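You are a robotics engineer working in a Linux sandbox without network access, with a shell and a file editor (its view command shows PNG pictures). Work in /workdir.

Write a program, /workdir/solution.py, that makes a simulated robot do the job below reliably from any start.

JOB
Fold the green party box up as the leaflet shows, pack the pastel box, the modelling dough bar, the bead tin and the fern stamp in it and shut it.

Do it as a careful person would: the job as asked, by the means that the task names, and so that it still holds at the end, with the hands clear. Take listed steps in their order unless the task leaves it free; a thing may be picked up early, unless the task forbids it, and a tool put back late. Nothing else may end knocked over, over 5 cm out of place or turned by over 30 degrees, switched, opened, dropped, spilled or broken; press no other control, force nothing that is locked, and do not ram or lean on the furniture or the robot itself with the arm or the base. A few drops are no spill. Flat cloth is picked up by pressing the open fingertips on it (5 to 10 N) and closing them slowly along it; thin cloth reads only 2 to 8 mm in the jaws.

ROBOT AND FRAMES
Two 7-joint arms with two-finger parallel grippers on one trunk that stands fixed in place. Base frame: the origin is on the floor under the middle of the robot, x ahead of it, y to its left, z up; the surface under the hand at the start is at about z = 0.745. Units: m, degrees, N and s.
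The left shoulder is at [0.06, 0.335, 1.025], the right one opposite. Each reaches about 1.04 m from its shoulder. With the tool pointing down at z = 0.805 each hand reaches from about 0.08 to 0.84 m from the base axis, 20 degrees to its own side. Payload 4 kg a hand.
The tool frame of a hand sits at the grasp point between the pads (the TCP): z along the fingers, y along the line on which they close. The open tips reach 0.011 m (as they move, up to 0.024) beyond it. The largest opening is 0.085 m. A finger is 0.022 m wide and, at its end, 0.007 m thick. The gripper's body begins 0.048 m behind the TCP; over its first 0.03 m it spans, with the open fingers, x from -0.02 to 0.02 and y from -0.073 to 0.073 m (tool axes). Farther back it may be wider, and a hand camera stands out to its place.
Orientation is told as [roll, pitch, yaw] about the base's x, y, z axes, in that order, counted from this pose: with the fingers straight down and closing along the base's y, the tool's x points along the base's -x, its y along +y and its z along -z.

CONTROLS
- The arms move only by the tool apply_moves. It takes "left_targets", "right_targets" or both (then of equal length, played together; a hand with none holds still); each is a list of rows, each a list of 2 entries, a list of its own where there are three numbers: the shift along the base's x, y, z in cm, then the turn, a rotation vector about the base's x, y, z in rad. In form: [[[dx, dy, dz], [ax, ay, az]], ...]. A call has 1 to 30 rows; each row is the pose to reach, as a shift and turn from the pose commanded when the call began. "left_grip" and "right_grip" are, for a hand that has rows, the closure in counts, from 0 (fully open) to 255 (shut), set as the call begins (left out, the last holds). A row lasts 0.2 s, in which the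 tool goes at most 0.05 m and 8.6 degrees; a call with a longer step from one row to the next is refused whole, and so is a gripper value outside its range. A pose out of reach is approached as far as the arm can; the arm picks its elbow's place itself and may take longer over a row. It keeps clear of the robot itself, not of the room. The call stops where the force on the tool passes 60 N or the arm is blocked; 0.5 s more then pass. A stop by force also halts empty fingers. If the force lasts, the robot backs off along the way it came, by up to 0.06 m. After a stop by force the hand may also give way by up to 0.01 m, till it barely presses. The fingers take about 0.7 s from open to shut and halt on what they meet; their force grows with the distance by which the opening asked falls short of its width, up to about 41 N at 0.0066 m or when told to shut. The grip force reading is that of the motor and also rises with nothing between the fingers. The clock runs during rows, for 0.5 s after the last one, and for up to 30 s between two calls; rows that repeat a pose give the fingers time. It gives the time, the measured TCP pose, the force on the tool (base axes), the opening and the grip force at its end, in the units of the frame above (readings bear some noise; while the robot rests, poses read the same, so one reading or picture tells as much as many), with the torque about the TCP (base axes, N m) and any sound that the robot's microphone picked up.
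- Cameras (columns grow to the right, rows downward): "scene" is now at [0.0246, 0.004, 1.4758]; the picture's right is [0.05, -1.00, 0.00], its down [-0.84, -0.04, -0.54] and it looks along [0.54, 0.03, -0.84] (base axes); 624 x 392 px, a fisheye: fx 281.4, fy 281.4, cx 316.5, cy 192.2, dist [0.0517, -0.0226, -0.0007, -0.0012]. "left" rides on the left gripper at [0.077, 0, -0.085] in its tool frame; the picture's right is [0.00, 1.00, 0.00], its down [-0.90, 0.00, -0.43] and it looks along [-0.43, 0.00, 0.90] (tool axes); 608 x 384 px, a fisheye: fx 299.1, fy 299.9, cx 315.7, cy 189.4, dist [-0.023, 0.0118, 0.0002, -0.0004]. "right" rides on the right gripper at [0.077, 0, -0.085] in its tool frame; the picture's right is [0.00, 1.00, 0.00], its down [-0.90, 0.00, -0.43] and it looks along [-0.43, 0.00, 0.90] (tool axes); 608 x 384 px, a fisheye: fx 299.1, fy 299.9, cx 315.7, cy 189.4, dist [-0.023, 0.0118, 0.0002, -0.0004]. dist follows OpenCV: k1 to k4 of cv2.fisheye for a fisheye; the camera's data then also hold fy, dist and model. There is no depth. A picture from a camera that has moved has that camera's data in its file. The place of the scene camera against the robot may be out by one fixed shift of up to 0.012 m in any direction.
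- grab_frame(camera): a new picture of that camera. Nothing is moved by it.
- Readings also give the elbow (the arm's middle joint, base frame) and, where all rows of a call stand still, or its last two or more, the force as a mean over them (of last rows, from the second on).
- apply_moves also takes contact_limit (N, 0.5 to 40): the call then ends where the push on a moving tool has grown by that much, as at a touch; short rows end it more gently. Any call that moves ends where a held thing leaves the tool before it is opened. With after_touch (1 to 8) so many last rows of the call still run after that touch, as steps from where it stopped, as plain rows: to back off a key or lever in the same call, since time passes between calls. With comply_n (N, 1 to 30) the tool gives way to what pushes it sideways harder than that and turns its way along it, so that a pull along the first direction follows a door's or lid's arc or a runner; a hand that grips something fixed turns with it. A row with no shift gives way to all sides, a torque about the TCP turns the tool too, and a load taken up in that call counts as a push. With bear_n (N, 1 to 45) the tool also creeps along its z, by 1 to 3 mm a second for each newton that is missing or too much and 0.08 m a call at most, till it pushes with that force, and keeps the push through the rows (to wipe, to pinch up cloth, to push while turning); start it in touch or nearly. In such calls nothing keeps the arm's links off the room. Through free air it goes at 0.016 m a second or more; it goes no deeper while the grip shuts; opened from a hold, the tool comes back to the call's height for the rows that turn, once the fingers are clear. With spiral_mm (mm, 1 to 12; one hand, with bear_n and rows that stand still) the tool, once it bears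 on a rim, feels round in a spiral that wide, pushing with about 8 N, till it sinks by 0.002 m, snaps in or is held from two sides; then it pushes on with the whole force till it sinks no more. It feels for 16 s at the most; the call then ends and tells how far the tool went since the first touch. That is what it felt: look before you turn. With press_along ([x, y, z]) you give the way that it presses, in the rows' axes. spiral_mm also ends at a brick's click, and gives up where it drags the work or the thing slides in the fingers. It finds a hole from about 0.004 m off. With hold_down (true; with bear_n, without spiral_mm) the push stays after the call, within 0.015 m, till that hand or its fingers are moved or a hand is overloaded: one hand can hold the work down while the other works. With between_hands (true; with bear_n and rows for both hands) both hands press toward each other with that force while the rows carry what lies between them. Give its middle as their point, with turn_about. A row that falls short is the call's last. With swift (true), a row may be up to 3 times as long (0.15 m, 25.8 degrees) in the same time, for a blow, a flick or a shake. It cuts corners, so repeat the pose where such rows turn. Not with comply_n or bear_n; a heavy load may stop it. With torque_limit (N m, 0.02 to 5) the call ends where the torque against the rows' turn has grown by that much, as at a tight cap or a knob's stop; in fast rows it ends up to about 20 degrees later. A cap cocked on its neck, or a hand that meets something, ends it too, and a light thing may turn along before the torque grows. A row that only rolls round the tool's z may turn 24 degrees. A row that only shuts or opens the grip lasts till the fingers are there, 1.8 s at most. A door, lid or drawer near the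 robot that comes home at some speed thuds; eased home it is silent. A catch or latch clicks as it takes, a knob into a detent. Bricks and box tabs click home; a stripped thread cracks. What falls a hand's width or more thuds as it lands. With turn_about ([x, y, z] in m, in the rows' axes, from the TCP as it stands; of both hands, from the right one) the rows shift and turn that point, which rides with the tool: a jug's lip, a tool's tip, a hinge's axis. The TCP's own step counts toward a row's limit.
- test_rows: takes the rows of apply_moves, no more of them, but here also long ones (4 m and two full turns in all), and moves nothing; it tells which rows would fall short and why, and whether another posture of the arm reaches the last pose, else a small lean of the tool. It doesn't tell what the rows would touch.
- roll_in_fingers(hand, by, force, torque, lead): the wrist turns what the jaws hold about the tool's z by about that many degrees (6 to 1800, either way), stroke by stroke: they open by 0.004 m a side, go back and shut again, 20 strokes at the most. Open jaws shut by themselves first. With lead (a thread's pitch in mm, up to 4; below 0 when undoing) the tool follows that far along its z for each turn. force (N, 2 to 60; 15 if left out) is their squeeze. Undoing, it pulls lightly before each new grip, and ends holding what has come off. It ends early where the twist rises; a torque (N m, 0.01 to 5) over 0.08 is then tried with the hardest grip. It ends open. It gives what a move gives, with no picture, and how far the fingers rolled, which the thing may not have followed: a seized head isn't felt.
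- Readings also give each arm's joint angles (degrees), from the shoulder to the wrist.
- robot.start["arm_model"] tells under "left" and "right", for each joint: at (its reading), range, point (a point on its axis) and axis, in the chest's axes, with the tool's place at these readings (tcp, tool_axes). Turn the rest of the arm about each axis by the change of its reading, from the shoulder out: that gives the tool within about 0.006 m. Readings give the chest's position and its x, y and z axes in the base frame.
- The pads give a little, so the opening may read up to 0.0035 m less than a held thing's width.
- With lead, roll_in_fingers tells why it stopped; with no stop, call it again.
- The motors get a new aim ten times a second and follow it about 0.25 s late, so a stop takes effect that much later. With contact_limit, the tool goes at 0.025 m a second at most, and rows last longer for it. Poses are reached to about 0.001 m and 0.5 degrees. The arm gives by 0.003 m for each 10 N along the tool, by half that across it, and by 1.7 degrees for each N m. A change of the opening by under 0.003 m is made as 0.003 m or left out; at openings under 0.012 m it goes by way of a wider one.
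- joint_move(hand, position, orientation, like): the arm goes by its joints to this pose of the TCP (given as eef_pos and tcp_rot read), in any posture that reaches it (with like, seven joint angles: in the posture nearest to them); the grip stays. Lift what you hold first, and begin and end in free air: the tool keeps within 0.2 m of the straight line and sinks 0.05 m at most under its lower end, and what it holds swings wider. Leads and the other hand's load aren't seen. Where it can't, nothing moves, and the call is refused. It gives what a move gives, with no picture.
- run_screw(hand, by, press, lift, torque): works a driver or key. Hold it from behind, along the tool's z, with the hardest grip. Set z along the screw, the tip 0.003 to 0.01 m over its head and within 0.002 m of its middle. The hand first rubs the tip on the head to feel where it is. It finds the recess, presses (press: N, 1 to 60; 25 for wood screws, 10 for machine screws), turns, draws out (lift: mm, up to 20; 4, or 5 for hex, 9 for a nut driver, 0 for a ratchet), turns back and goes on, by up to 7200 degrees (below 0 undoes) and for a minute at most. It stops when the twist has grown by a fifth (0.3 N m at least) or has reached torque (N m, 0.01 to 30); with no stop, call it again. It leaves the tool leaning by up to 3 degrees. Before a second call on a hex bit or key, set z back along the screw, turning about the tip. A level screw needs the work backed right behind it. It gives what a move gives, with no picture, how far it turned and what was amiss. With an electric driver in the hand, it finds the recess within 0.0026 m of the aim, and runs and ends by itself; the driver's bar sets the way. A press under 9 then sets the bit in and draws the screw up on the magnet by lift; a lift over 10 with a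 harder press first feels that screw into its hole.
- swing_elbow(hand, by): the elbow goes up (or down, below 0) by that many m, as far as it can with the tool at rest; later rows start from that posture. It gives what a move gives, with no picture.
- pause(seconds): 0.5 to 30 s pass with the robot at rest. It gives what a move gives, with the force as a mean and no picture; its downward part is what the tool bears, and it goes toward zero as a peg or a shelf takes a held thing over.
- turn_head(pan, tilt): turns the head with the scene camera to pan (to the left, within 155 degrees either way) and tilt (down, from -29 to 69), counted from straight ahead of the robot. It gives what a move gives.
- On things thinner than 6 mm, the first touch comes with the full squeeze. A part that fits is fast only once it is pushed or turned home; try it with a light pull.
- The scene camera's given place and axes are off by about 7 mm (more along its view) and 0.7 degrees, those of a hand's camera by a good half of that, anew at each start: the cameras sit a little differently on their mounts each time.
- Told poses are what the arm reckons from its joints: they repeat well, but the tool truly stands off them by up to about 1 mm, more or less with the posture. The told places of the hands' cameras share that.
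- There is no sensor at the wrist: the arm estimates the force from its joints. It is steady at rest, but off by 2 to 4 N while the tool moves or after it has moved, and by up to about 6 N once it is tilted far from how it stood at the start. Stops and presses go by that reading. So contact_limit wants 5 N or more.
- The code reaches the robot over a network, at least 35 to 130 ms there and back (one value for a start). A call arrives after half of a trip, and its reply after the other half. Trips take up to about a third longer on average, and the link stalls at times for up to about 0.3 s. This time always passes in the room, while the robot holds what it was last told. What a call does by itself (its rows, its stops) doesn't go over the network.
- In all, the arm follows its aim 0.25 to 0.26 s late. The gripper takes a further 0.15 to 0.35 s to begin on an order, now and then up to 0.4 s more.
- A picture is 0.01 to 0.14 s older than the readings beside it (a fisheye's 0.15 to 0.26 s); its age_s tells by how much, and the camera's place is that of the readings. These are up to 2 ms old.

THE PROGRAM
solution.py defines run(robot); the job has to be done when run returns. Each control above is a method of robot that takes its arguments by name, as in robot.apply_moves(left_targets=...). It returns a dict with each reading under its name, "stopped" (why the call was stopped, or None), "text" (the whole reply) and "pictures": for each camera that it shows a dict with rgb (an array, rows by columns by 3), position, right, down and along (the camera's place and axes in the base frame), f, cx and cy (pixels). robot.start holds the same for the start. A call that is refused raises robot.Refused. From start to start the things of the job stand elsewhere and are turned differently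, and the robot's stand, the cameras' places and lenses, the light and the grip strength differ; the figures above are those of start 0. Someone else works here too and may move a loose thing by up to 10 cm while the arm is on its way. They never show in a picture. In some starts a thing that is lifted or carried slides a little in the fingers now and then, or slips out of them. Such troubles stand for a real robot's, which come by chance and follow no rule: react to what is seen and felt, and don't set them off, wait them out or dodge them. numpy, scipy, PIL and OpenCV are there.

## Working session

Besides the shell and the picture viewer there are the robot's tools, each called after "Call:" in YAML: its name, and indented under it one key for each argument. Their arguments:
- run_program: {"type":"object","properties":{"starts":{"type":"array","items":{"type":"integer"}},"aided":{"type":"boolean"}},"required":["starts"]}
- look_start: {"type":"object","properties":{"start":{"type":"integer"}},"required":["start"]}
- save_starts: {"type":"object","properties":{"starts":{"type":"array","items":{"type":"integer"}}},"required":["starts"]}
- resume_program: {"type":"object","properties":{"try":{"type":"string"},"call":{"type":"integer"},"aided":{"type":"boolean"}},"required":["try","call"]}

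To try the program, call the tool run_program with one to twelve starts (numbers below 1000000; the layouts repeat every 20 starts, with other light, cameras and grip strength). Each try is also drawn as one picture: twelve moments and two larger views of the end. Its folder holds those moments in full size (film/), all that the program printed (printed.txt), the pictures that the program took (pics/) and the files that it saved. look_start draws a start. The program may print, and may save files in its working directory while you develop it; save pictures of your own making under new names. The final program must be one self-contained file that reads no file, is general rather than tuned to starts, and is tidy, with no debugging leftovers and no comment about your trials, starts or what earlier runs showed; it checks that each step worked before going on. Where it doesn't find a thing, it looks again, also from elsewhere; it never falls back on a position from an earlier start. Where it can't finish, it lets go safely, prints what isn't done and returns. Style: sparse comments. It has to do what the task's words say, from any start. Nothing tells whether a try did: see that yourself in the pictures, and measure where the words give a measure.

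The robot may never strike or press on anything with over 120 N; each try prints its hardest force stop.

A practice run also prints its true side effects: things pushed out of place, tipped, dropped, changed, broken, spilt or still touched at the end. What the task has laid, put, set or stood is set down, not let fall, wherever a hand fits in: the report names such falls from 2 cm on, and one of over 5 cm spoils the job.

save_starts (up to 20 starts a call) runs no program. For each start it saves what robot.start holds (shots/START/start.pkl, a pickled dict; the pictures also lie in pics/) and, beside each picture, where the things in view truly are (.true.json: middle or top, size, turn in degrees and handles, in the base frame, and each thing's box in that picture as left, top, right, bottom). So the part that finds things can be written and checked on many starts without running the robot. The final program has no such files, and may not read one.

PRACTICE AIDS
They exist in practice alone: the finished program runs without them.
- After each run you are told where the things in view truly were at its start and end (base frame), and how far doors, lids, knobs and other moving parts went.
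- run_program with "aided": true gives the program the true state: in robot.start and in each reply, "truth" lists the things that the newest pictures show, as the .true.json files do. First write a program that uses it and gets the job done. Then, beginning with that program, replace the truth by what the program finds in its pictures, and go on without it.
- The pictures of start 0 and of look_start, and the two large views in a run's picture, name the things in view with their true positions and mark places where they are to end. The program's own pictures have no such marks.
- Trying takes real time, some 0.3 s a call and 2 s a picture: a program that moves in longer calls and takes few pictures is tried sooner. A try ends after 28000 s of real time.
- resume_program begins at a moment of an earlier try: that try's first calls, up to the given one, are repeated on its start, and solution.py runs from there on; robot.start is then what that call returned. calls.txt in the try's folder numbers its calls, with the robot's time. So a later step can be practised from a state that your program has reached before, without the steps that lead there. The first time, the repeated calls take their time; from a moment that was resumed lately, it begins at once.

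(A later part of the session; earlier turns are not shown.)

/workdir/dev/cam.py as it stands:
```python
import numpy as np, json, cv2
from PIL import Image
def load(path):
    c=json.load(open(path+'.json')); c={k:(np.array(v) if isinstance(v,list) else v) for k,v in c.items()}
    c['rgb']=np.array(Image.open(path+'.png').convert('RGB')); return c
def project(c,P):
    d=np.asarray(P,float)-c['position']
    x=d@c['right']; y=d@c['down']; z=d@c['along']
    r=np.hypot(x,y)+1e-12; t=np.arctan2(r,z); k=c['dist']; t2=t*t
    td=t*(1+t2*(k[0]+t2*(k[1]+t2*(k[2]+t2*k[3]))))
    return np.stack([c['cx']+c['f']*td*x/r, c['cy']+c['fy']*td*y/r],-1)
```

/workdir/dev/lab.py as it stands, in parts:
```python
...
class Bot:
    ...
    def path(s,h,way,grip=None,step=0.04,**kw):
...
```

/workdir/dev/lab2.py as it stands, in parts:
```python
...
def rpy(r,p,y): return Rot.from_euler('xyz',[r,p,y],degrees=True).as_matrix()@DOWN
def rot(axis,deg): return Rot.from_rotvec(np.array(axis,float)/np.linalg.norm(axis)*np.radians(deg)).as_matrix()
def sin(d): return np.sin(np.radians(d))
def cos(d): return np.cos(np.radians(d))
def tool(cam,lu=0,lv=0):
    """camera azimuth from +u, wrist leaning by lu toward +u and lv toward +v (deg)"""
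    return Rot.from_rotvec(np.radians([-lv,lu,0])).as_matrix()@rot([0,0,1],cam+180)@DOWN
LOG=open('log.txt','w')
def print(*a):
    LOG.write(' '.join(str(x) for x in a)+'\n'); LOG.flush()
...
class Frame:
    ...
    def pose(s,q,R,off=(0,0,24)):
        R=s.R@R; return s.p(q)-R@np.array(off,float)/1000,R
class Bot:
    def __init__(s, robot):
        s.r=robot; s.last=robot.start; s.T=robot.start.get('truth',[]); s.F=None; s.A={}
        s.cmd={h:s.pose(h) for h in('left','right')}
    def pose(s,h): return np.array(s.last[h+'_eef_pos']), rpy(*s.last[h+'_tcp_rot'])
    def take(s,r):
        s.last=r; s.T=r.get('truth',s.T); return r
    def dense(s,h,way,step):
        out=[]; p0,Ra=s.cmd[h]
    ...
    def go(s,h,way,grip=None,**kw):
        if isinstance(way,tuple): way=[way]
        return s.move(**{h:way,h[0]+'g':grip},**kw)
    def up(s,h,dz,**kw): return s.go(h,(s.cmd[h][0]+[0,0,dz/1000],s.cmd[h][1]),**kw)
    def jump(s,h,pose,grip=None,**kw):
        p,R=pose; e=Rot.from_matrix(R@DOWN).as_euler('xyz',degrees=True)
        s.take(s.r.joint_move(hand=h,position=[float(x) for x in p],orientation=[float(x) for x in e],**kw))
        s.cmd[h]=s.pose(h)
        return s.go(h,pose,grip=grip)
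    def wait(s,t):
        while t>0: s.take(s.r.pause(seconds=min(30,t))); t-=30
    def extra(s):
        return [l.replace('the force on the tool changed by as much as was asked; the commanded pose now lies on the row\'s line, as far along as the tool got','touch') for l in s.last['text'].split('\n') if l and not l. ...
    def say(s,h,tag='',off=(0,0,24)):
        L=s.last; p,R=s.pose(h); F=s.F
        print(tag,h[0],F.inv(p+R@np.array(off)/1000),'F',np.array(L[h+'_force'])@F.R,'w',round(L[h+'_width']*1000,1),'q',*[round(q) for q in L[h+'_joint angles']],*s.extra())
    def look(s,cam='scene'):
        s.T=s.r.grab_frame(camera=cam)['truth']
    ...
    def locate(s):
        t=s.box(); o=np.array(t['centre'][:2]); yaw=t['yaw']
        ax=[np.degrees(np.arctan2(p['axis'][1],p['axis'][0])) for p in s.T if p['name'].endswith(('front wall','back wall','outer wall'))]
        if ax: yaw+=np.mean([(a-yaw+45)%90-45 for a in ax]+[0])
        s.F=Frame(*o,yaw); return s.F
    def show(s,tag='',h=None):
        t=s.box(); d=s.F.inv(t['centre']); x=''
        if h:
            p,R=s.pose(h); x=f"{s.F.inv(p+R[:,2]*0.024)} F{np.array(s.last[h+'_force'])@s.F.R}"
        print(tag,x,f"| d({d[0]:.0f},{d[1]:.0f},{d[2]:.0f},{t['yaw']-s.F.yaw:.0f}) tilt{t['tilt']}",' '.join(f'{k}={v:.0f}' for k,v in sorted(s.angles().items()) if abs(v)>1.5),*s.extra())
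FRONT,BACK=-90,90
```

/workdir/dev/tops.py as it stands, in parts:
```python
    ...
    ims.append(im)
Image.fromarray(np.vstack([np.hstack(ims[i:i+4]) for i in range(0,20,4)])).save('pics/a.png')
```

```bash
cd /workdir; ./L
```

```text
/workdir/runs/016_start19/
 l [ -9.6 299.7 150.1] F [ 1.4 -2.2  0.5] w 0.0 q 9 66 10 18 -9 96 -12
 r [ 10.6 -41.2  88.9] F [-0.7 -0.5 -0.6] w 85.3 q 48 50 -38 87 69 61 72
 r [  8.6 -40.4  -3.5] F [ 7.3 -5.8 30.7] w 86.0 q 51 58 -31 89 78 54 60
  | d(0,0,1,-0) tilt0 
 l [ -1.3 303.8   2.5] F [ 1.3 15.6 -0.6] w 0.0 q 12 70 12 37 -12 73 -10
push [ -1.3 303.8   2.5] F[ 1.3 15.6 -0.6] | d(-1,0,1,-0) tilt0 
6 [ -1.5 302.   25.8] F[-0.  10.7 -0.7] | d(-1,0,1,-0) tilt0 B=3 L=5
12 [ -1.7 297.3  50.1] F[ 2.  13.1 -0.6] | d(-1,0,1,-0) tilt0 B=4 L=10 T=3
20 [ -1.8 287.3  79.5] F[-0.3  9.4  3.2] | d(-1,0,1,-0) tilt0 B=6 L=16 T=7
30 [ -1.7 267.4 112.4] F[-0.1  7.6  3.3] | d(-1,0,1,-0) tilt0 B=6 L=30 T=7
45 [ -0.4 228.  153.2] F[ 0.6 -0.3  1.5] | d(-1,0,2,-0) tilt0 L=10
60 [ -0.2 180.9 187.4] F[-0.2  0.5  1.1] | d(-1,0,2,-0) tilt0 
75 [  0.2 129.3 207.5] F[ 1.3  1.1 -1.1] | d(-1,0,2,-0) tilt0 
90 [ -0.2  73.1 213. ] F[0.3 0.4 0.1] | d(-1,0,2,-0) tilt0 
105 [  0.   18.3 203.8] F[1.2 1.8 1.4] | d(-1,0,2,-0) tilt0 
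110 [ -0.    8.1 177.3] F[ 0.  -0.6  1.1] | d(-1,0,2,-0) tilt0 
118 [ -0.2  -2.  139.9] F[ 0.2 -0.2  0.9] | d(-1,0,2,-0) tilt0 
124 [  0.1   0.7 106.4] F[ 2.3 -0.8  2. ] | d(-1,0,2,-0) tilt0 
130 [-0.   2.3 82.8] F[-0.2 -1.   2.1] | d(-1,0,2,-0) tilt0 
133 [-0.2 -1.6 79.5] F[0.7 0.3 0.8] | d(-1,0,2,-0) tilt0 
 l [-0.2 -1.6 79.5] F [0.7 0.3 0.8] w 0.0 q 26 29 10 109 -7 42 -19
held 20 [-0.  -2.1 79.6] F[0.1 1.1 0.8] | d(-2,0,2,-0) tilt0 
free  | d(-2,0,2,-0) tilt0 
free 10  | d(-2,1,2,-0) tilt0 
again [-0.8 -2.4 78.9] F[ 1.1 -0.8  0.9] | d(-2,1,2,-0) tilt0 
held 40 [-0.7 -2.  79.2] F[ 1.1 -0.8  1. ] | d(-3,1,2,-0) tilt0 
free  | d(-3,1,2,-0) tilt0 
free 10  | d(-3,1,2,-0) tilt0 
again [-1.1 -1.8 79.2] F[ 0.4 -0.1  2. ] | d(-3,1,2,-0) tilt0 
held 120 [-0.8 -2.1 79.4] F[ 0.8 -0.6  1.8] | d(-4,2,2,-0) tilt0 
free  | d(-4,2,2,-0) tilt0 
free 10  | d(-4,2,2,-0) tilt0 
free 70  | d(-4,2,2,-0) tilt0 
```

View /workdir/runs/016_start19/film.png

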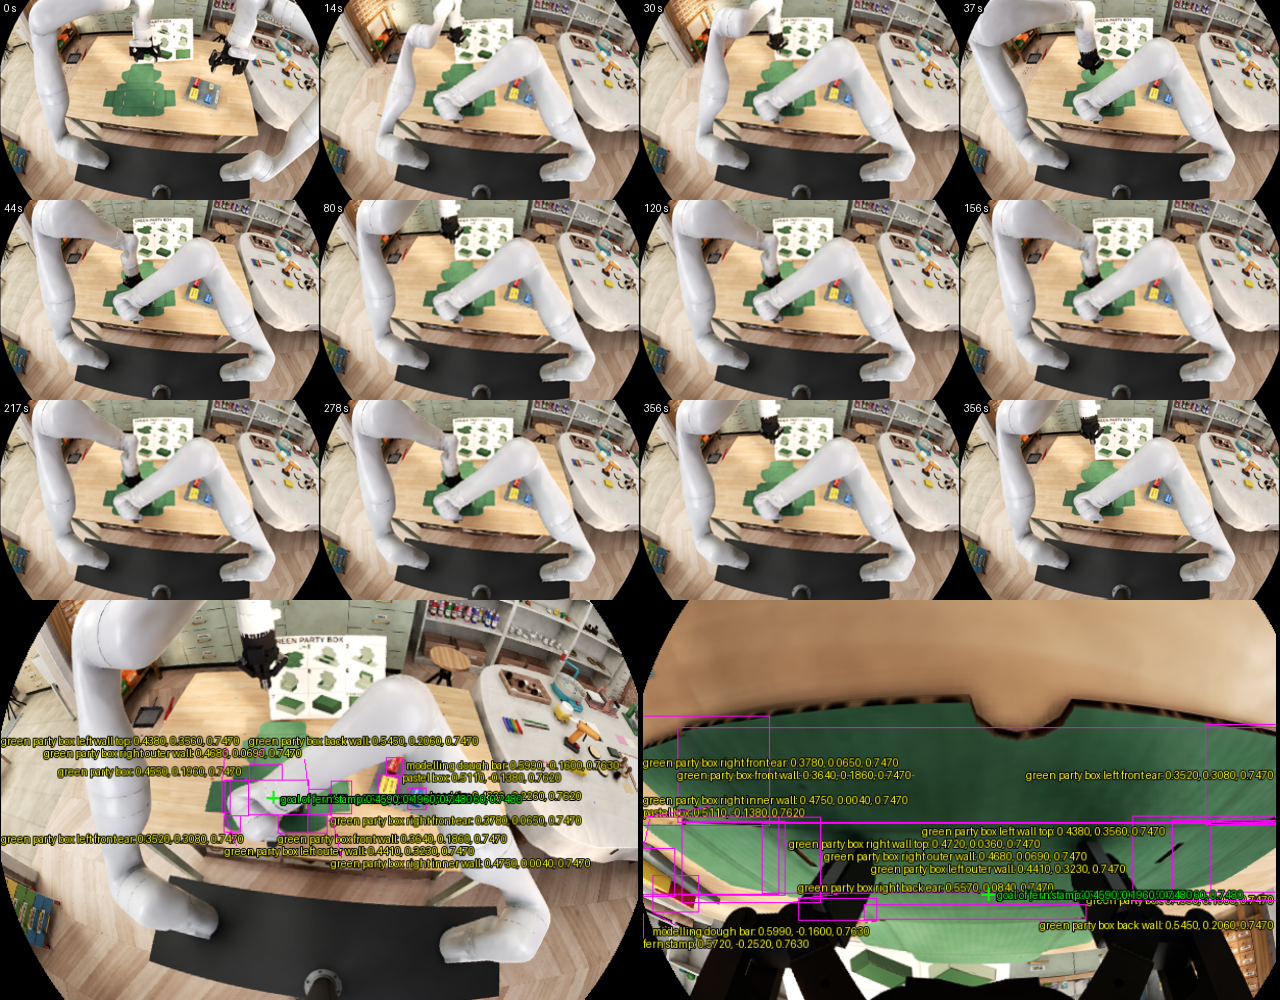

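```bash
cd /workdir
cat dev/lab2.py > solution.py; cat >> solution.py <<'E'
def hold(b,h,at,R,depth=15):
    O=(0,0,11); F=b.F
    b.go(h,F.pose((*at,100),R,O),grip=0); b.go(h,F.pose((*at,12),R,O)); b.go(h,F.pose((*at,3-depth),R,O),step=3); b.say(h,'hold',O)
def run(robot):
    b=Bot(robot); F=b.locate(); S=(-11,0,24)
    b.up('left',60)
    R=tool(FRONT)
    b.go('right',F.pose((40,-130,100),R,S),grip=255)
    hold(b,'left',(-45,88),tool(180,-15,0) if 0 else tool(BACK,0,0)) if 0 else None
    b.jump('left',F.pose((-40,88,150),tool(BACK))); hold(b,'left',(-40,88),tool(BACK),12)
    b.look(); F=b.locate()
    b.go('right',F.pose((40,-128,15),R,S)); b.go('right',[F.pose((40,-128,-1),R,S),F.pose((40,-119.5+6,-1),R,S)],step=3); b.say('right'); b.show('push','right')
    arc=lambda t,r:F.pose((40,61.5-r*cos(t),r*sin(t)-1),R,S)
    for a in [(2,4,6),(8,10,12),(15,20),(25,30),(35,40),(45,50),(55,60)]:
        b.go('right',[arc(t,175) for t in a],step=10); b.show(a[-1],'right')
    b.go('right',[arc(t,175) for t in range(55,15,-5)],step=10); b.show('down','right')
    b.go('right',F.pose((40,-140,60),R,S),step=10); b.show('off','right')
    b.up('left',30,step=5); b.show('free'); b.up('left',150); b.look(); F=b.locate(); b.show()
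    b.go('right',F.pose((10,-100,180),R))
    b.go('left',F.pose((0,300,200),tool(BACK)),grip=255)
    hold(b,'right',(10,-52),tool(FRONT,0,-30)); F=b.locate(); b.look(); b.show()
    R=tool(BACK); L=230.5
    def arc(t,r): return F.pose((0,61.5+r*cos(t),r*sin(t)-1),R,S)
    t0=b.A['B']
    b.go('left',[F.pose((0,300,L*sin(t0)-12),R,S)]); b.go('left',arc(t0-2,L-4),step=5); b.show('push','left')
    for a in [(25,30),(35,40,45),(50,55,60),(65,70,75),(80,85,90),(95,100,105)]:
        b.go('left',[arc(t,L-5-t*0.12) for t in a],step=10); b.show(a[-1],'left')
    if b.A['B']<60: return
    b.look()
    for t,r in [(110,190),(118,160),(124,130),(130,110),(133,110)]:
        b.go('left',arc(t,r),step=10); b.show(t,'left')
    b.look(); b.say('left')
    for w in (20,40,120):
        b.wait(w); b.show('held %d'%w,'left')
        b.go('left',[arc(t,110) for t in (125,120)]+[F.pose((0,40,200),R,S),F.pose((0,70,260),R,S),F.pose((0,120,300),R,S)],step=15); b.show('free')
        b.wait(10); b.show('free 10')
        if w==120: break
        b.go('left',[F.pose((0,200,300),R,S),F.pose((0,200,210),R,S)]+[arc(t,215) for t in (70,80,90,100)]+[arc(t,r) for t,r in [(110,190),(118,160),(124,130),(130,110),(133,110)]],step=15); b.show('again','left')
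    b.wait(60); b.show('free 70'); b.look()
E
```

```text
(no output)
```

Call:
run_program:
  starts: [19]
  aided: true

```text
start 19: the program ran to its end; ended at 68 s after 37 calls; force stops 0; side effects: party box is still touched; picture: runs/017_start19/film.png
truly, at the start (base frame, m): green party box middle [0.453, 0.192, 0.746], turned -84.0 degrees; pastel box middle [0.511, -0.138, 0.762], turned -13.0 degrees; green party box inside top [0.457, 0.193, 0.748], turned -84.0 degrees; modelling dough bar middle [0.599, -0.16, 0.763], turned -20.0 degrees; bead tin middle [0.483, -0.226, 0.762], turned -21.0 degrees; fern stamp middle [0.572, -0.252, 0.763], turned -10.0 degrees; green party box right back ear middle [0.555, 0.08, 0.746], turned to 0.0 degrees (shut 90.0, open 0.0); green party box back wall middle [0.543, 0.202, 0.746], turned to -0.0 degrees (shut 90.0, open 0.0); green party box right outer wall middle [0.467, 0.065, 0.746], turned to 0.0 degrees (shut 90.0, open 0.0); green party box right wall top middle [0.471, 0.032, 0.746], turned to 0.0 degrees (shut 90.0, open 0.0); green party box right lid wing middle [0.645, 0.104, 0.746], turned to 0.0 degrees (shut 90.0, open 0.0); green party box lid middle [0.632, 0.212, 0.746], turned to -0.0 degrees (shut 90.0, open 0.0); green party box right inner wall middle [0.474, 0.0, 0.746], turned to 0.0 degrees (shut 90.0, open 0.0); green party box right front ear middle [0.377, 0.061, 0.746], turned to -0.0 degrees (shut 90.0, open 0.0); green party box front wall middle [0.363, 0.182, 0.746], turned to 0.0 degrees (shut 90.0, open 0.0); green party box left back ear middle [0.528, 0.324, 0.746], turned to 0.0 degrees (shut 90.0, open 0.0)
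truly, at the end (base frame, m): green party box middle [0.454, 0.193, 0.747], turned -83.0 degrees; pastel box middle [0.511, -0.138, 0.762], turned -13.0 degrees; green party box inside top [0.458, 0.193, 0.748], turned -83.0 degrees; modelling dough bar middle [0.599, -0.16, 0.763], turned -20.0 degrees; bead tin middle [0.483, -0.226, 0.762], turned -21.0 degrees; fern stamp middle [0.572, -0.252, 0.763], turned -10.0 degrees; green party box front wall middle [0.364, 0.182, 0.747], turned to 1.4 degrees (shut 90.0, open 0.0); green party box right front ear middle [0.38, 0.06, 0.747], turned to 0.1 degrees (shut 90.0, open 0.0); green party box right outer wall middle [0.47, 0.066, 0.747], turned to 0.7 degrees (shut 90.0, open 0.0); green party box left front ear middle [0.35, 0.303, 0.747], turned to 0.2 degrees (shut 90.0, open 0.0); green party box back wall middle [0.545, 0.204, 0.747], turned to -1.4 degrees (shut 90.0, open 0.0); green party box left outer wall middle [0.438, 0.32, 0.747], turned to 0.9 degrees (shut 90.0, open 0.0); green party box right wall top middle [0.474, 0.033, 0.748], turned to -0.0 degrees (shut 90.0, open 0.0); green party box left wall top middle [0.434, 0.352, 0.748], turned to -0.0 degrees (shut 90.0, open 0.0); green party box right back ear middle [0.558, 0.083, 0.747], turned to -0.1 degrees (shut 90.0, open 0.0); green party box right inner wall middle [0.478, 0.001, 0.748], turned to -0.0 degrees (shut 90.0, open 0.0)
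truly, parts that move: green party box right back ear turns from 90 (shut) to 0 (open) degrees: 0 at the start, -0.1 to 0 on the way, -0.1 at the end; green party box back wall turns from 90 (shut) to 0 (open) degrees: -0 at the start, -1.4 to 11.8 on the way, -1.4 at the end; green party box right outer wall turns from 90 (shut) to 0 (open) degrees: 0 at the start, 0 to 1.6 on the way, 0.7 at the end; green party box right wall top turns from 90 (shut) to 0 (open) degrees: 0 at the start, 0 to 0 on the way, -0 at the end; green party box right lid wing turns from 90 (shut) to 0 (open) degrees: 0 at the start, 0 to 0 on the way, 0 at the end; green party box lid turns from 90 (shut) to 0 (open) degrees: -0 at the start, -0 to 68.9 on the way, 68.9 at the end; green party box right inner wall turns from 90 (shut) to 0 (open) degrees: 0 at the start, 0 to 0 on the way, -0 at the end; green party box right front ear turns from 90 (shut) to 0 (open) degrees: -0 at the start, -0 to 0.1 on the way, 0.1 at the end
```

```bash
cd /workdir; ./L
```

```text
/workdir/runs/017_start19/
hold l [-39.7  88.5   2.3] F [-2.5 -5.9 24.3] w 85.5 q 27 47 26 100 -30 40 9
 r [  39.2 -129.7    0.2] F [  1.8 -10.6   3.2] w 0.0 q 36 58 -44 84 45 56 94
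push [  39.2 -129.7    0.2] F[  1.8 -10.6   3.2] | d(0,1,2,-0) tilt0 
6 [  40.4 -128.1   15.9] F[ 1.1 -8.1 -1.7] | d(0,3,6,1) tilt5 B=5
12 [  39.6 -125.4   34.2] F[-0.4 -6.1 -1. ] | d(0,3,12,1) tilt9 B=10 F=3
20 [  40.1 -113.5   59.5] F[ 0.5 -0.8 -2.2] | d(0,3,2,1) tilt0 
30 [  39.8 -100.7   86.8] F[-0.2 -0.8 -0.4] | d(0,3,2,1) tilt0 
  !!29.9mm 0.3deg r [  39.9 -101.    87.2] F [-0.8  0.1  0.3] w 0.0 q 53 44 -8 78 7 58 124
40 [  39.9 -101.    87.2] F[-0.8  0.1  0.3] | d(0,3,2,1) tilt0 
  !!60.3mm 0.3deg r [  39.9 -101.    87.1] F [-0.8 -0.   0.3] w 0.0 q 53 44 -8 78 7 58 124
50 [  39.9 -101.    87.1] F[-0.8 -0.   0.3] | d(0,3,2,1) tilt0 
  !!90.2mm 0.3deg r [  39.9 -101.    87.1] F [-0.8 -0.   0.3] w 0.0 q 53 44 -8 78 7 58 124
60 [  39.9 -101.    87.1] F[-0.8 -0.   0.3] | d(0,3,2,1) tilt0 
  !!15.8mm 0.3deg r [  39.9 -101.    87.1] F [-0.8  0.1  0.3] w 0.0 q 53 44 -8 78 7 58 124
down [  39.9 -113.8   58.5] F[ 0.5 -0.1  0.6] | d(0,3,2,1) tilt0 
off [  39.9 -150.8   59.5] F[0.6 0.8 1.2] | d(0,3,2,1) tilt0 
free  | d(1,1,2,1) tilt0 
  | d(0,0,2,0) tilt0 
  !!13.1mm 0.5deg r [  12.6 -105.4  168.3] F [-0.5 -0.1  0.3] w 0.0 q 55 42 -9 66 6 73 123
  !!6.6mm 0.6deg l [ -1.5 294.  198.4] F [-0.5 -1.3  1.1] w 0.0 q 9 69 11 3 -11 108 -15
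hold r [  9.9 -50.5   7. ] F [ 7.  -6.6 30.4] w 86.0 q 78 53 16 91 34 27 87
  | d(0,0,2,0) tilt0 
push [  0.4 304.4   0.2] F[-1.4  5.7  8.4] | d(0,0,2,0) tilt0 
30 [ -2.1 267.9 111.7] F[-0.7  6.5  2.4] | d(0,0,1,0) tilt0 B=8 L=27 T=9
45 [  0.4 227.7 155.9] F[-1.2  2.9 -2. ] | d(-1,0,3,0) tilt1 B=11 L=42 T=6
60 [  0.5 181.1 188.9] F[-0.3  2.8 -1.5] | d(-1,-1,6,0) tilt4 B=11 F=4 L=55 T=6
75 [  0.7 128.  208.4] F[1.8 1.7 0.2] | d(-1,-1,10,0) tilt8 B=12 F=8 L=69 T=5 ro=2
90 [  0.4  72.9 214. ] F[ 0.2 -0.4  0.6] | d(-1,0,2,0) tilt0 
105 [  0.4  17.1 204.9] F[1.5 1.2 1.4] | d(-1,0,2,0) tilt0 
```

```bash
cd /workdir; cat > dev/kin.py <<'E'
import numpy as np, pickle
from scipy.spatial.transform import Rotation as Rot
_S=pickle.load(open('/workdir/shots/8/start.pkl','rb'))
CH=np.array(_S['chest position'])
def fk(h,q):
    m=_S['arm_model'][h]; R=np.eye(3); t=np.zeros(3); P=[];A=[]
    for a,p,q0,qq in zip(m['axis'],m['point'],m['at'],q):
        a=R@np.array(a); p=R@np.array(p)+t; a/=np.linalg.norm(a); P.append(p+CH);A.append(a)
        D=Rot.from_rotvec(a*np.radians(qq-q0)).as_matrix(); R=D@R; t=D@(t-p)+p
    return R@np.array(m['tcp'])+t+CH, R@np.array(m['tool_axes']).T, np.array(P), np.array(A)
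if __name__=='__main__':
    np.set_printoptions(precision=4,suppress=True)
    for h in('left','right'):
        p,R,P,A=fk(h,np.zeros(7)); print(h,p,R,P,A,sep='\n')
    print(fk('left',[3.5, 13.0, -24.3, 86.4, 5.4, 81.8, 152.0])[:2])
    print(fk('left',[27,47,26,100,-30,40,9])[2]); print(fk('right',[53,44,-8,78,7,58,124])[2])
E
python3 dev/kin.py; cat runs/017_start19/calls.txt | head -20 | cut -c1-200
```

```text
left
[0.0598 0.3288 2.0695]
[[-1.      0.0003 -0.0001]
 [-0.0003 -1.     -0.    ]
 [-0.0001 -0.      1.    ]]
[[0.0599 0.3301 0.8964]
 [0.0599 0.3355 1.0248]
 [0.0599 0.3418 1.2352]
 [0.0599 0.3355 1.4456]
 [0.06   0.3291 1.6541]
 [0.0599 0.329  1.76  ]
 [0.0599 0.3289 1.9275]]
[[ 0.      0.     -1.    ]
 [-0.0001  1.      0.    ]
 [-0.      0.      1.    ]
 [-0.0001  1.     -0.0001]
 [-0.0001  0.      1.    ]
 [-0.0002  1.     -0.0001]
 [-0.0001 -0.      1.    ]]
right
[ 0.0599 -0.3285  2.0695]
[[-1.     -0.0001  0.    ]
 [ 0.0001 -1.     -0.0001]
 [ 0.     -0.0002  1.    ]]
[[ 0.0599 -0.3299  0.8964]
 [ 0.0599 -0.3353  1.0248]
 [ 0.0599 -0.3417  1.2352]
 [ 0.0599 -0.3353  1.4456]
 [ 0.0599 -0.3289  1.654 ]
 [ 0.0599 -0.3287  1.76  ]
 [ 0.0599 -0.3285  1.9274]]
[[ 0.      0.      1.    ]
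 [ 0.      1.      0.    ]
 [ 0.0001 -0.     -1.    ]
 [-0.      1.      0.    ]
 [ 0.0001 -0.     -1.    ]
 [ 0.      1.      0.    ]
 [-0.      0.0001 -1.    ]]
(array([0.4238, 0.1786, 1.0814]), array([[-1.    ,  0.0004, -0.0004],
       [ 0.0004,  1.    ,  0.0008],
       [ 0.0004,  0.0008, -1.    ]]))
[[0.0599 0.3301 0.8964]
 [0.0624 0.3349 1.0248]
 [0.2024 0.2707 1.1683]
 [0.3386 0.1949 1.3098]
 [0.467  0.224  1.1481]
 [0.5329 0.2418 1.067 ]
 [0.5331 0.2414 0.8995]]
[[ 0.0599 -0.3299  0.8964]
 [ 0.0642 -0.3332  1.0248]
 [ 0.1573 -0.2202  1.1761]
 [ 0.2398 -0.1003  1.3281]
 [ 0.3172  0.0602  1.2196]
 [ 0.3591  0.1401  1.1642]
 [ 0.3606  0.1408  0.9968]]
1 1.0 s apply_moves
2 4.6 s apply_moves
3 12.7 s joint_move
4 13.6 s apply_moves
5 14.6 s apply_moves
6 15.9 s apply_moves
7 18.1 s apply_moves
8 18.3 s grab_frame
9 20.3 s apply_moves
10 23.1 s apply_moves
11 24.3 s apply_moves
12 25.6 s apply_moves
13 26.9 s apply_moves
14 29.8 s apply_moves
15 30.6 s apply_moves
16 31.4 s apply_moves
17 32.3 s apply_moves
18 33.1 s apply_moves
19 34.2 s apply_moves
20 35.6 s apply_moves
```

```bash
cd /workdir; python3 - <<'E'
s=open('dev/lab2.py').read()
s=s.replace("class Bot:",'''SIDE={'left':1,'right':-1}
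def shoulder(h): return np.array([0.06,0.335*SIDE[h],1.025])
def posture(h,pose,swivel=40):
    p,R=pose; k=SIDE[h]; a,b=0.4208,0.3144
    d=p-0.3095*R[:,2]-shoulder(h); n=np.linalg.norm(d); d/=n; n=min(n,a+b-1e-4)
    out=np.cross([0,0,k],d); out/=np.linalg.norm(out); up=np.cross(d,out)*k
    side=up*cos(swivel)+out*sin(swivel)
    c=(a*a+n*n-b*b)/(2*a*n); z=d*c+side*np.sqrt(1-c*c); y=np.cross(side,d)
    U=np.column_stack([np.cross(y,z),y,z]); q4=np.degrees(np.arccos((n*n-a*a-b*b)/(2*a*b)))
    q1,q2,q3=Rot.from_matrix(U).as_euler('ZYZ',degrees=True)
    q5,q6,q7=Rot.from_matrix((U@rot([0,1,0],q4)).T@R@np.diag([-1,-1,1])).as_euler('ZYZ',degrees=True)
    return [float(v) for v in(-k*q1,q2,k*q3,q4,k*q5,q6,k*q7)], shoulder(h)+a*z
class Bot:
    def swivel(s,h):
        p,R=s.pose(h); k=SIDE[h]; d=p-0.3095*R[:,2]-shoulder(h); d/=np.linalg.norm(d)
        out=np.cross([0,0,k],d); out/=np.linalg.norm(out); up=np.cross(d,out)*k; e=np.array(s.last[h+'_elbow'])-shoulder(h)
        return np.degrees(np.arctan2(e@out,e@up))
    def place(s,h,pose,grip=None,swivel=40):
        return s.jump(h,pose,grip,like=posture(h,pose,swivel)[0])''')
s=s.replace("*[round(q) for q in L[h+'_joint angles']],*s.extra())","*[round(q) for q in L[h+'_joint angles']],'sw',round(s.swivel(h)),*s.extra())")
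s+='''
def hold(b,h,at,R,depth=15):
    O=(0,0,11); F=b.F
    b.go(h,F.pose((*at,100),R,O),grip=0); b.go(h,F.pose((*at,15),R,O)); b.go(h,F.pose((*at,3-depth),R,O),step=3); b.say(h,'hold',O)
'''
open('dev/lab2.py','w').write(s)
E
cat > /tmp/t.py <<'E'
exec(open('/workdir/dev/lab2.py').read().replace("LOG=open('log.txt','w')","import sys; LOG=sys.stdout"))
import sys; sys.path.insert(0,'/workdir/dev'); from kin import fk
F=Frame(.45,.25,-90)
for h in('left','right'):
  for cam in(-90,0,90,180):
    pose=F.pose((0,0,10),tool(cam)); q,e=posture(h,pose); p,R,P,A=fk(h,q); print(h,cam,np.array(q),(p-pose[0])*1000,np.abs(R-pose[1]).max().round(3),(e-P[3])*1000,e*100)
E
python3 /tmp/t.py
cat dev/lab2.py > solution.py; cat >> solution.py <<'E'
def run(robot):
    b=Bot(robot); F=b.locate(); S=(-11,0,24)
    if abs(F.yaw+84)<1:
        b.place('left',(np.array([0.45,0.12,0.86]),rpy(0,0,0)),grip=255); b.say('left')
        b.place('right',(np.array([0.45,-0.16,0.95]),rpy(65,0,0)@rot([0,0,1],90))); b.say('right'); b.look('right')
        b.go('left',(np.array([0.45,0.12,0.86]),rpy(0,0,90))); b.look('right')
    b.place('left',F.pose((-40,88,150),tool(BACK))); b.say('left')
    R=tool(FRONT)
    b.place('right',F.pose((40,-130,120),R,S),grip=255); b.say('right')
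    hold(b,'left',(-40,88),tool(BACK),13)
    b.look(); F=b.locate()
    b.go('right',F.pose((40,-128,15),R,S)); b.go('right',[F.pose((40,-128,-1),R,S),F.pose((40,-119.5+8,-1),R,S)],step=3); b.say('right'); b.show('push','right')
    arc=lambda t:F.pose((40,61.5-(173-min(t,12)/3)*cos(t),175*sin(t)-1),R,S)
    for a in [(2,4,6),(8,10,12),(15,20),(25,30),(35,40),(45,50)]:
        b.go('right',[arc(t) for t in a],step=10); b.show(a[-1],'right')
    b.go('right',[arc(t) for t in range(45,15,-5)],step=10); b.show('down','right')
    b.go('right',F.pose((40,-140,60),R,S),step=10); b.show('off','right')
    b.up('left',30,step=5); b.show('free'); b.up('left',150); b.look(); F=b.locate(); b.show()
    b.go('left',F.pose((0,290,150),tool(BACK)),grip=255); b.say('left')
    hold(b,'right',(10,-32),tool(FRONT,0,-32)); F=b.locate(); b.look(); b.show()
    R=tool(BACK); L=230.5
    def arc(t,r): return F.pose((0,61.5+r*cos(t),r*sin(t)-1),R,S)
    t0=b.A['B']
    if t0<5: return
    b.go('left',[F.pose((0,300,150),R,S),F.pose((0,300,L*sin(t0)-12),R,S)]); b.go('left',arc(t0-2,L-4),step=5); b.show('push','left')
    for a in [(25,30),(35,40,45),(50,55,60),(65,70,75),(80,85,90),(95,100,105)]:
        b.go('left',[arc(t,L-5-t*0.12) for t in a],step=10); b.show(a[-1],'left')
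    if b.A['B']<50: return
    b.look()
    for t,r in [(110,190),(118,160),(124,130),(130,110),(133,110)]:
        b.go('left',arc(t,r),step=10); b.show(t,'left')
    b.look(); b.say('left')
    for w in (20,100):
        b.wait(w); b.show('held %d'%w,'left')
        b.go('left',[arc(t,110) for t in (125,120)]+[F.pose((0,40,200),R,S),F.pose((0,70,260),R,S),F.pose((0,120,300),R,S)],step=15); b.show('free')
        b.wait(10); b.show('free 10')
        if w==100: break
        b.go('left',[F.pose((0,200,280),R,S),F.pose((0,200,210),R,S)]+[arc(t,215) for t in (70,80,90,100)]+[arc(t,r) for t,r in [(110,190),(118,160),(124,130),(130,110),(133,110)]],step=15); b.show('again','left')
    b.wait(30); b.show('free 40'); b.look()
E
```

```text
left -90 [-24.   49.9 -56.1 115.2  57.7  48.7 114. ] [-8.4 -3.6  7.9] 0.0 [ 6.5 -1.3 -3.8] [ 35.4  46.6 129.6]
left 0 [-24.   49.9 -56.1 115.2  57.7  48.7  24. ] [-8.4 -3.6  7.9] 0.0 [ 6.5 -1.3 -3.8] [ 35.4  46.6 129.6]
left 90 [-24.   49.9 -56.1 115.2  57.7  48.7 -66. ] [-8.4 -3.6  7.9] 0.0 [ 6.5 -1.3 -3.8] [ 35.4  46.6 129.6]
left 180 [ -24.    49.9  -56.1  115.2   57.7   48.7 -156. ] [-8.4 -3.6  7.9] 0.0 [ 6.5 -1.3 -3.8] [ 35.4  46.6 129.6]
right -90 [ 47.   74.3 -41.7  32.8  40.4  80.7 111.6] [-0.5  1.9  8. ] 0.0 [-4.2  0.6 -3.8] [ 33.6  -3.9 113.9]
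right 0 [  47.    74.3  -41.7   32.8   40.4   80.7 -158.4] [-0.4  2.   8. ] 0.0 [-4.2  0.6 -3.8] [ 33.6  -3.9 113.9]
right 90 [ 47.   74.3 -41.7  32.8  40.4  80.7 -68.4] [-0.4  2.   8. ] 0.0 [-4.2  0.6 -3.8] [ 33.6  -3.9 113.9]
right 180 [ 47.   74.3 -41.7  32.8  40.4  80.7  21.6] [-0.5  2.   8. ] 0.0 [-4.2  0.6 -3.8] [ 33.6  -3.9 113.9]
```

Call:
run_program:
  starts: [19,9]
  aided: true

```text
start 19: the program ran to its end; ended at 61 s after 33 calls; force stops 0; side effects: party box is still touched; picture: runs/018_start19/film.png
truly, at the start (base frame, m): green party box middle [0.453, 0.192, 0.746], turned -84.0 degrees; pastel box middle [0.511, -0.138, 0.762], turned -13.0 degrees; green party box inside top [0.457, 0.193, 0.748], turned -84.0 degrees; modelling dough bar middle [0.599, -0.16, 0.763], turned -20.0 degrees; bead tin middle [0.483, -0.226, 0.762], turned -21.0 degrees; fern stamp middle [0.572, -0.252, 0.763], turned -10.0 degrees; green party box right back ear middle [0.555, 0.08, 0.746], turned to 0.0 degrees (shut 90.0, open 0.0); green party box back wall middle [0.543, 0.202, 0.746], turned to -0.0 degrees (shut 90.0, open 0.0); green party box right outer wall middle [0.467, 0.065, 0.746], turned to 0.0 degrees (shut 90.0, open 0.0); green party box right wall top middle [0.471, 0.032, 0.746], turned to 0.0 degrees (shut 90.0, open 0.0); green party box right lid wing middle [0.645, 0.104, 0.746], turned to 0.0 degrees (shut 90.0, open 0.0); green party box lid middle [0.632, 0.212, 0.746], turned to -0.0 degrees (shut 90.0, open 0.0); green party box right inner wall middle [0.474, 0.0, 0.746], turned to 0.0 degrees (shut 90.0, open 0.0); green party box right front ear middle [0.377, 0.061, 0.746], turned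 to -0.0 degrees (shut 90.0, open 0.0); green party box front wall middle [0.363, 0.182, 0.746], turned to 0.0 degrees (shut 90.0, open 0.0); green party box left back ear middle [0.528, 0.324, 0.746], turned to 0.0 degrees (shut 90.0, open 0.0)
truly, at the end (base frame, m): green party box middle [0.454, 0.191, 0.746], turned -83.0 degrees; pastel box middle [0.511, -0.138, 0.762], turned -13.0 degrees; green party box inside top [0.458, 0.192, 0.748], turned -83.0 degrees; modelling dough bar middle [0.599, -0.16, 0.763], turned -20.0 degrees; bead tin middle [0.483, -0.226, 0.762], turned -21.0 degrees; fern stamp middle [0.572, -0.252, 0.763], turned -10.0 degrees; green party box front wall middle [0.364, 0.18, 0.746], turned to 0.0 degrees (shut 90.0, open 0.0); green party box right outer wall middle [0.47, 0.064, 0.747], turned to 0.1 degrees (shut 90.0, open 0.0); green party box right front ear middle [0.38, 0.059, 0.747], turned to 0.0 degrees (shut 90.0, open 0.0); green party box back wall middle [0.545, 0.202, 0.746], turned to -0.0 degrees (shut 90.0, open 0.0); green party box left front ear middle [0.35, 0.302, 0.747], turned to 0.0 degrees (shut 90.0, open 0.0); green party box left outer wall middle [0.439, 0.318, 0.747], turned to 0.2 degrees (shut 90.0, open 0.0); green party box right wall top middle [0.474, 0.031, 0.747], turned to -0.0 degrees (shut 90.0, open 0.0); green party box right back ear middle [0.558, 0.08, 0.747], turned to 0.1 degrees (shut 90.0, open 0.0); green party box left wall top middle [0.435, 0.351, 0.747], turned to -0.0 degrees (shut 90.0, open 0.0); green party box tuck flap middle [0.718, 0.223, 0.747], turned to -0.0 degrees (shut 90.0, open 0.0)
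truly, parts that move: green party box right back ear turns from 90 (shut) to 0 (open) degrees: 0 at the start, 0 to 0.1 on the way, 0.1 at the end; green party box back wall turns from 90 (shut) to 0 (open) degrees: -0 at the start, -0 to 8.9 on the way, -0 at the end; green party box right outer wall turns from 90 (shut) to 0 (open) degrees: 0 at the start, 0 to 0.9 on the way, 0.1 at the end; green party box right wall top turns from 90 (shut) to 0 (open) degrees: 0 at the start, 0 to 0 on the way, -0 at the end; green party box right lid wing turns from 90 (shut) to 0 (open) degrees: 0 at the start, 0 to 0 on the way, 0 at the end; green party box lid turns from 90 (shut) to 0 (open) degrees: -0 at the start, -0 to 0.1 on the way, 0.1 at the end; green party box right inner wall turns from 90 (shut) to 0 (open) degrees: 0 at the start, 0 to 0 on the way, 0 at the end; green party box right front ear turns from 90 (shut) to 0 (open) degrees: -0 at the start, -0.1 to -0 on the way, 0 at the end

start 9: the program ran to its end; ended at 262 s after 56 calls; force stops 0; side effects: party box is still touched; picture: runs/018_start9/film.png
truly, at the start (base frame, m): green party box middle [0.412, 0.221, 0.746], turned -91.0 degrees; pastel box middle [0.488, -0.163, 0.762], turned -135.0 degrees; green party box inside top [0.416, 0.221, 0.748], turned -91.0 degrees; modelling dough bar middle [0.423, -0.225, 0.763], turned -142.0 degrees; bead tin middle [0.428, -0.091, 0.762], turned -143.0 degrees; fern stamp middle [0.359, -0.153, 0.763], turned -132.0 degrees; green party box back wall middle [0.503, 0.22, 0.746], turned to -0.0 degrees (shut 90.0, open 0.0); green party box right back ear middle [0.5, 0.097, 0.746], turned to 0.0 degrees (shut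 90.0, open 0.0); green party box lid middle [0.593, 0.218, 0.746], turned to 0.0 degrees (shut 90.0, open 0.0); green party box right lid wing middle [0.592, 0.11, 0.746], turned to 0.0 degrees (shut 90.0, open 0.0); green party box right outer wall middle [0.41, 0.093, 0.746], turned to 0.0 degrees (shut 90.0, open 0.0); green party box right wall top middle [0.41, 0.06, 0.746], turned to 0.0 degrees (shut 90.0, open 0.0); party favours board middle [0.42, -0.15, 0.749], turned -138.0 degrees; green party box tuck flap middle [0.678, 0.217, 0.746], turned to -0.0 degrees (shut 90.0, open 0.0); green party box left back ear middle [0.503, 0.342, 0.746], turned to 0.0 degrees (shut 90.0, open 0.0); green party box left lid wing middle [0.595, 0.327, 0.746], turned to 0.0 degrees (shut 90.0, open 0.0)
truly, at the end (base frame, m): green party box middle [0.414, 0.223, 0.746], turned -91.0 degrees; pastel box middle [0.488, -0.163, 0.762], turned -135.0 degrees; green party box inside top [0.418, 0.223, 0.748], turned -91.0 degrees; modelling dough bar middle [0.423, -0.225, 0.763], turned -142.0 degrees; bead tin middle [0.428, -0.091, 0.762], turned -143.0 degrees; fern stamp middle [0.359, -0.153, 0.763], turned -132.0 degrees; green party box front wall middle [0.324, 0.224, 0.747], turned to 0.9 degrees (shut 90.0, open 0.0); green party box back wall middle [0.492, 0.221, 0.771], turned to 55.7 degrees (shut 90.0, open 0.0); green party box right outer wall middle [0.412, 0.095, 0.747], turned to 0.5 degrees (shut 90.0, open 0.0); green party box right front ear middle [0.323, 0.102, 0.747], turned to -0.0 degrees (shut 90.0, open 0.0); green party box tuck flap middle [0.532, 0.221, 0.939], turned to -7.5 degrees (shut 90.0, open 0.0); green party box left outer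 wall middle [0.416, 0.351, 0.747], turned to 0.4 degrees (shut 90.0, open 0.0); green party box left front ear middle [0.326, 0.346, 0.747], turned to -0.0 degrees (shut 90.0, open 0.0); green party box right wall top middle [0.412, 0.062, 0.747], turned to -0.0 degrees (shut 90.0, open 0.0); green party box right back ear middle [0.49, 0.099, 0.77], turned to 0.0 degrees (shut 90.0, open 0.0); green party box lid middle [0.517, 0.221, 0.855], turned to 26.6 degrees (shut 90.0, open 0.0)
truly, parts that move: green party box back wall turns from 90 (shut) to 0 (open) degrees: -0 at the start, -0 to 105.3 on the way, 55.7 at the end; green party box right back ear turns from 90 (shut) to 0 (open) degrees: 0 at the start, 0 to 0 on the way, 0 at the end; green party box lid turns from 90 (shut) to 0 (open) degrees: 0 at the start, -0.2 to 58.9 on the way, 26.6 at the end; green party box right lid wing turns from 90 (shut) to 0 (open) degrees: 0 at the start, 0 to 0 on the way, 0 at the end; green party box right outer wall turns from 90 (shut) to 0 (open) degrees: 0 at the start, 0 to 2.6 on the way, 0.5 at the end; green party box right wall top turns from 90 (shut) to 0 (open) degrees: 0 at the start, 0 to 0 on the way, -0 at the end; green party box tuck flap turns from 90 (shut) to 0 (open) degrees: -0 at the start, -19 to 3 on the way, -7.5 at the end; green party box left back ear turns from 90 (shut) to 0 (open) degrees: 0 at the start, 0 to 0.2 on the way, 0.2 at the end
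```

```bash
cd /workdir; ./L 2; ./L
```

```text
/workdir/runs/018_start9/
 l [-40.7  88.3 150. ] F [ 0.  -1.1 -0.3] w 85.2 q -28 40 -60 96 37 66 -42 sw 38
 r [  39.5 -140.9  120.7] F [-0.3  0.5  0.7] w 0.0 q 43 51 -51 75 39 72 85 sw 40
hold l [-40.7  88.7   2. ] F [-2.8 -7.8 28.1] w 85.6 q -20 53 -46 105 53 46 -54 sw 36
 r [  40.  -129.1   -0.3] F [  3.  -10.1   1.2] w 0.0 q 44 60 -45 80 45 59 82 sw 39
push [  40.  -129.1   -0.3] F[  3.  -10.1   1.2] | d(-0,2,2,-0) tilt0 
6 [  40.7 -127.6   15.6] F[ 2.9 -8.6 -0.4] | d(1,3,7,-0) tilt5 B=5
12 [  40.9 -124.7   34.6] F[  4.4 -12.   -1.8] | d(1,4,12,1) tilt10 B=10 F=4
20 [  40.7 -117.7   58.9] F[  3.  -12.8   2.3] | d(1,5,19,1) tilt17 B=17 F=7 lo=2
30 [  40.1 -104.5   88.6] F[  3.7 -11.5   3. ] | d(1,10,29,1) tilt27 B=26 F=8 lo=3 ro=2
40 [ 39.9 -87.  114.2] F[  3.4 -10.8   6.6] | d(1,15,38,1) tilt36 B=36 F=8 lo=3 ro=2
50 [ 39.8 -63.9 137.7] F[  2.8 -10.2   7.3] | d(1,23,46,1) tilt47 B=46 F=8 lo=3
down [  39.3 -116.8   60.4] F[  1.5 -10.6   4.6] | d(1,7,21,-0) tilt19 B=19 F=2 lo=3 ro=3
off [  39.5 -151.1   60.6] F[0.1 2.  0.1] | d(1,6,19,-0) tilt16 B=16 lo=3
free  | d(1,4,19,-0) tilt16 B=16
  | d(0,0,19,-0) tilt16 B=16
 l [  0.4 290.3 150. ] F [-0.9 -1.8  0.9] w 0.0 q -4 62 -51 41 44 90 -26 sw 47
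hold r [  8.3 -31.6   7.8] F [ 9.3 -3.6 30.6] w 85.9 q 60 61 -27 79 70 59 59 sw 25
  | d(0,0,1,-0) tilt0 B=16
push [ -0.8 295.1  53.6] F[0.2 4.  0.1] | d(0,0,1,-0) tilt0 B=16
30 [ -1.2 267.  111. ] F[-0.   2.7  0.8] | d(0,0,1,-0) tilt0 B=29 L=6
45 [ -0.5 228.7 154.3] F[-0.2  0.6 -1.4] | d(0,0,1,-0) tilt0 B=41 L=9 T=2
60 [ -0.7 182.2 187.8] F[-0.5  1.2 -0.9] | d(0,0,1,-0) tilt0 B=52 L=12 T=3
75 [ -0.6 128.7 207.5] F[-0.7  1.5  0.2] | d(0,0,1,-0) tilt0 B=67 L=11 T=3
90 [ -0.7  72.9 212.7] F[-0.   0.6  0.3] | d(0,0,1,-0) tilt0 B=82 L=10 T=3
105 [ -0.9  18.4 204.4] F[0.3 0.8 0.5] | d(0,0,1,-0) tilt0 B=98 L=10 T=3
110 [ -0.5   7.8 177.3] F[-0.9  0.2  1.6] | d(0,0,1,-0) tilt0 B=105 L=8 T=2
118 [  0.1  -3.  140.9] F[-0.6 -2.4  5.5] | d(0,0,1,-0) tilt0 B=78 L=59
124 [  0.9   2.  110.9] F[-1.3  0.7 11.2] | d(0,0,1,-0) tilt0 B=96 L=46 T=-5
130 [ 2.5  8.4 98.1] F[-1.   4.6 34.2] | d(-1,-0,1,-0) tilt0 B=101 L=43 T=-17
133 [ 2.5  6.6 97.1] F[-2.6  8.1 40.4] | d(-1,-0,1,-0) tilt0 B=104 L=40 T=-17
 l [ 2.5  6.6 97.1] F [-2.6  8.1 40.4] w 0.0 q -22 36 -57 114 40 50 -57 sw 32
held 20 [ 2.3  6.4 96.8] F[-3.   7.8 40.2] | d(-1,-0,1,-0) tilt0 B=104 L=40 T=-18
free  | d(-1,-0,1,-0) tilt0 B=56 L=26 T=-6
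free 10  | d(-1,-0,1,-0) tilt0 B=56 L=26 T=-6
again [ 2.4  6.2 97.3] F[-2.   6.  41.5] | d(-1,-0,1,-0) tilt0 B=103 L=41 T=-19
held 100 [ 1.9  6.1 96.3] F[-2.8  6.5 38.8] | d(-2,-0,1,-0) tilt0 B=104 L=41 T=-19
free  | d(-2,-0,1,-0) tilt0 B=56 L=27 T=-8
free 10  | d(-2,-0,1,-0) tilt0 B=56 L=27 T=-8
free 40  | d(-3,-0,1,-0) tilt0 B=56 L=27 T=-8
/workdir/runs/018_start19/
 l [ 71.6 -11.1  90.9] F [0.3 0.8 1.5] w 0.0 q -8 46 -60 101 46 60 112 sw 42
 r [327.6 -39.1 195.2] F [-2.   1.3 -0.9] w 85.3 q -51 53 -55 113 -34 46 124 sw 42
 l [-40.3  87.8 149.8] F [2.3 0.1 0.8] w 0.0 q -21 43 -56 89 37 69 -48 sw 38
 r [  39.8 -141.   119.3] F [ 0.1 -1.2 -0.1] w 0.0 q 34 49 -52 80 40 70 96 sw 40
hold l [-39.6  88.7   2.2] F [-3.6 -3.7 27.5] w 85.5 q -16 55 -45 98 50 49 -58 sw 36
 r [  39.3 -130.3    0.5] F [  3.1 -13.5   6.5] w 0.0 q 35 60 -47 84 47 58 93 sw 40
push [  39.3 -130.3    0.5] F[  3.1 -13.5   6.5] | d(0,1,2,-0) tilt0 
6 [  40.7 -127.2   14.7] F[  3.  -10.9  -0.3] | d(1,3,6,1) tilt4 B=4
12 [  41.  -124.4   32.5] F[  3.2 -14.4   0.7] | d(0,4,11,1) tilt9 B=9 F=4
20 [  40.1 -107.9   58.1] F[-0.2 -0.5  0.5] | d(1,4,2,1) tilt0 
30 [ 40.1 -95.8  85.4] F[ 0.2 -0.1 -1.3] | d(1,4,2,1) tilt0 
40 [ 40.4 -79.7 110.1] F[-0.  -2.  -0.9] | d(1,4,2,1) tilt0 
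50 [ 40.6 -58.9 132.3] F[-0.4 -1.2 -0.9] | d(1,4,2,1) tilt0 
down [  40.1 -108.6   58.5] F[-0.3 -0.8  0.7] | d(1,4,2,1) tilt0 
off [  40.4 -151.3   59.8] F[-1.5 -0.   0.1] | d(1,4,2,1) tilt0 
free  | d(1,1,2,1) tilt0 
  | d(0,0,2,0) tilt0 
 l [ -0.2 290.  150.1] F [ 0.8 -2.2 -0.2] w 0.0 q 2 68 -47 22 42 96 -25 sw 47
hold r [  8.6 -31.1   8.1] F [ 6.6 -5.  32.1] w 86.0 q 52 58 -28 89 79 51 60 sw 24
  | d(0,0,1,0) tilt0 
```

```bash
cd /workdir; cat > /tmp/g.py <<'E'
import sys,glob; sys.path.insert(0,'dev')
from cam import *
fs=sorted(f[:-4] for f in glob.glob('runs/018_start19/pics/*_right.png'))[1:3]
s=2200
a,z=np.meshgrid(np.arange(-0.15,0.13,1/s),np.arange(0.27,-0.035,-1/s))
ims=[]
for f in fs:
    c=load(f)
    P=np.array([0.45,0.12,0.86])+a[...,None]*np.array([1,0,0])+z[...,None]*np.array([0,0,1])
    px=project(c,P).astype(np.float32)
    im=cv2.remap(c['rgb'],px[...,0],px[...,1],cv2.INTER_CUBIC)
    im=(255*(im/255.)**0.6).astype(np.uint8)
    for k in range(-14,13,2):
        x=int((k/100+0.15)*s); cv2.putText(im,str(k),(x-8,12),0,0.4,(255,0,0),1)
        for j in range(-2,27,2):
            y=int((0.27-j/100)*s); cv2.circle(im,(x,y),1,(255,0,0),-1); cv2.putText(im,str(j),(2,y+4),0,0.4,(255,0,0),1)
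    ims.append(im)
Image.fromarray(np.hstack(ims)).save('pics/a.png')
E
python3 /tmp/g.py
```

```text
(no output)
```

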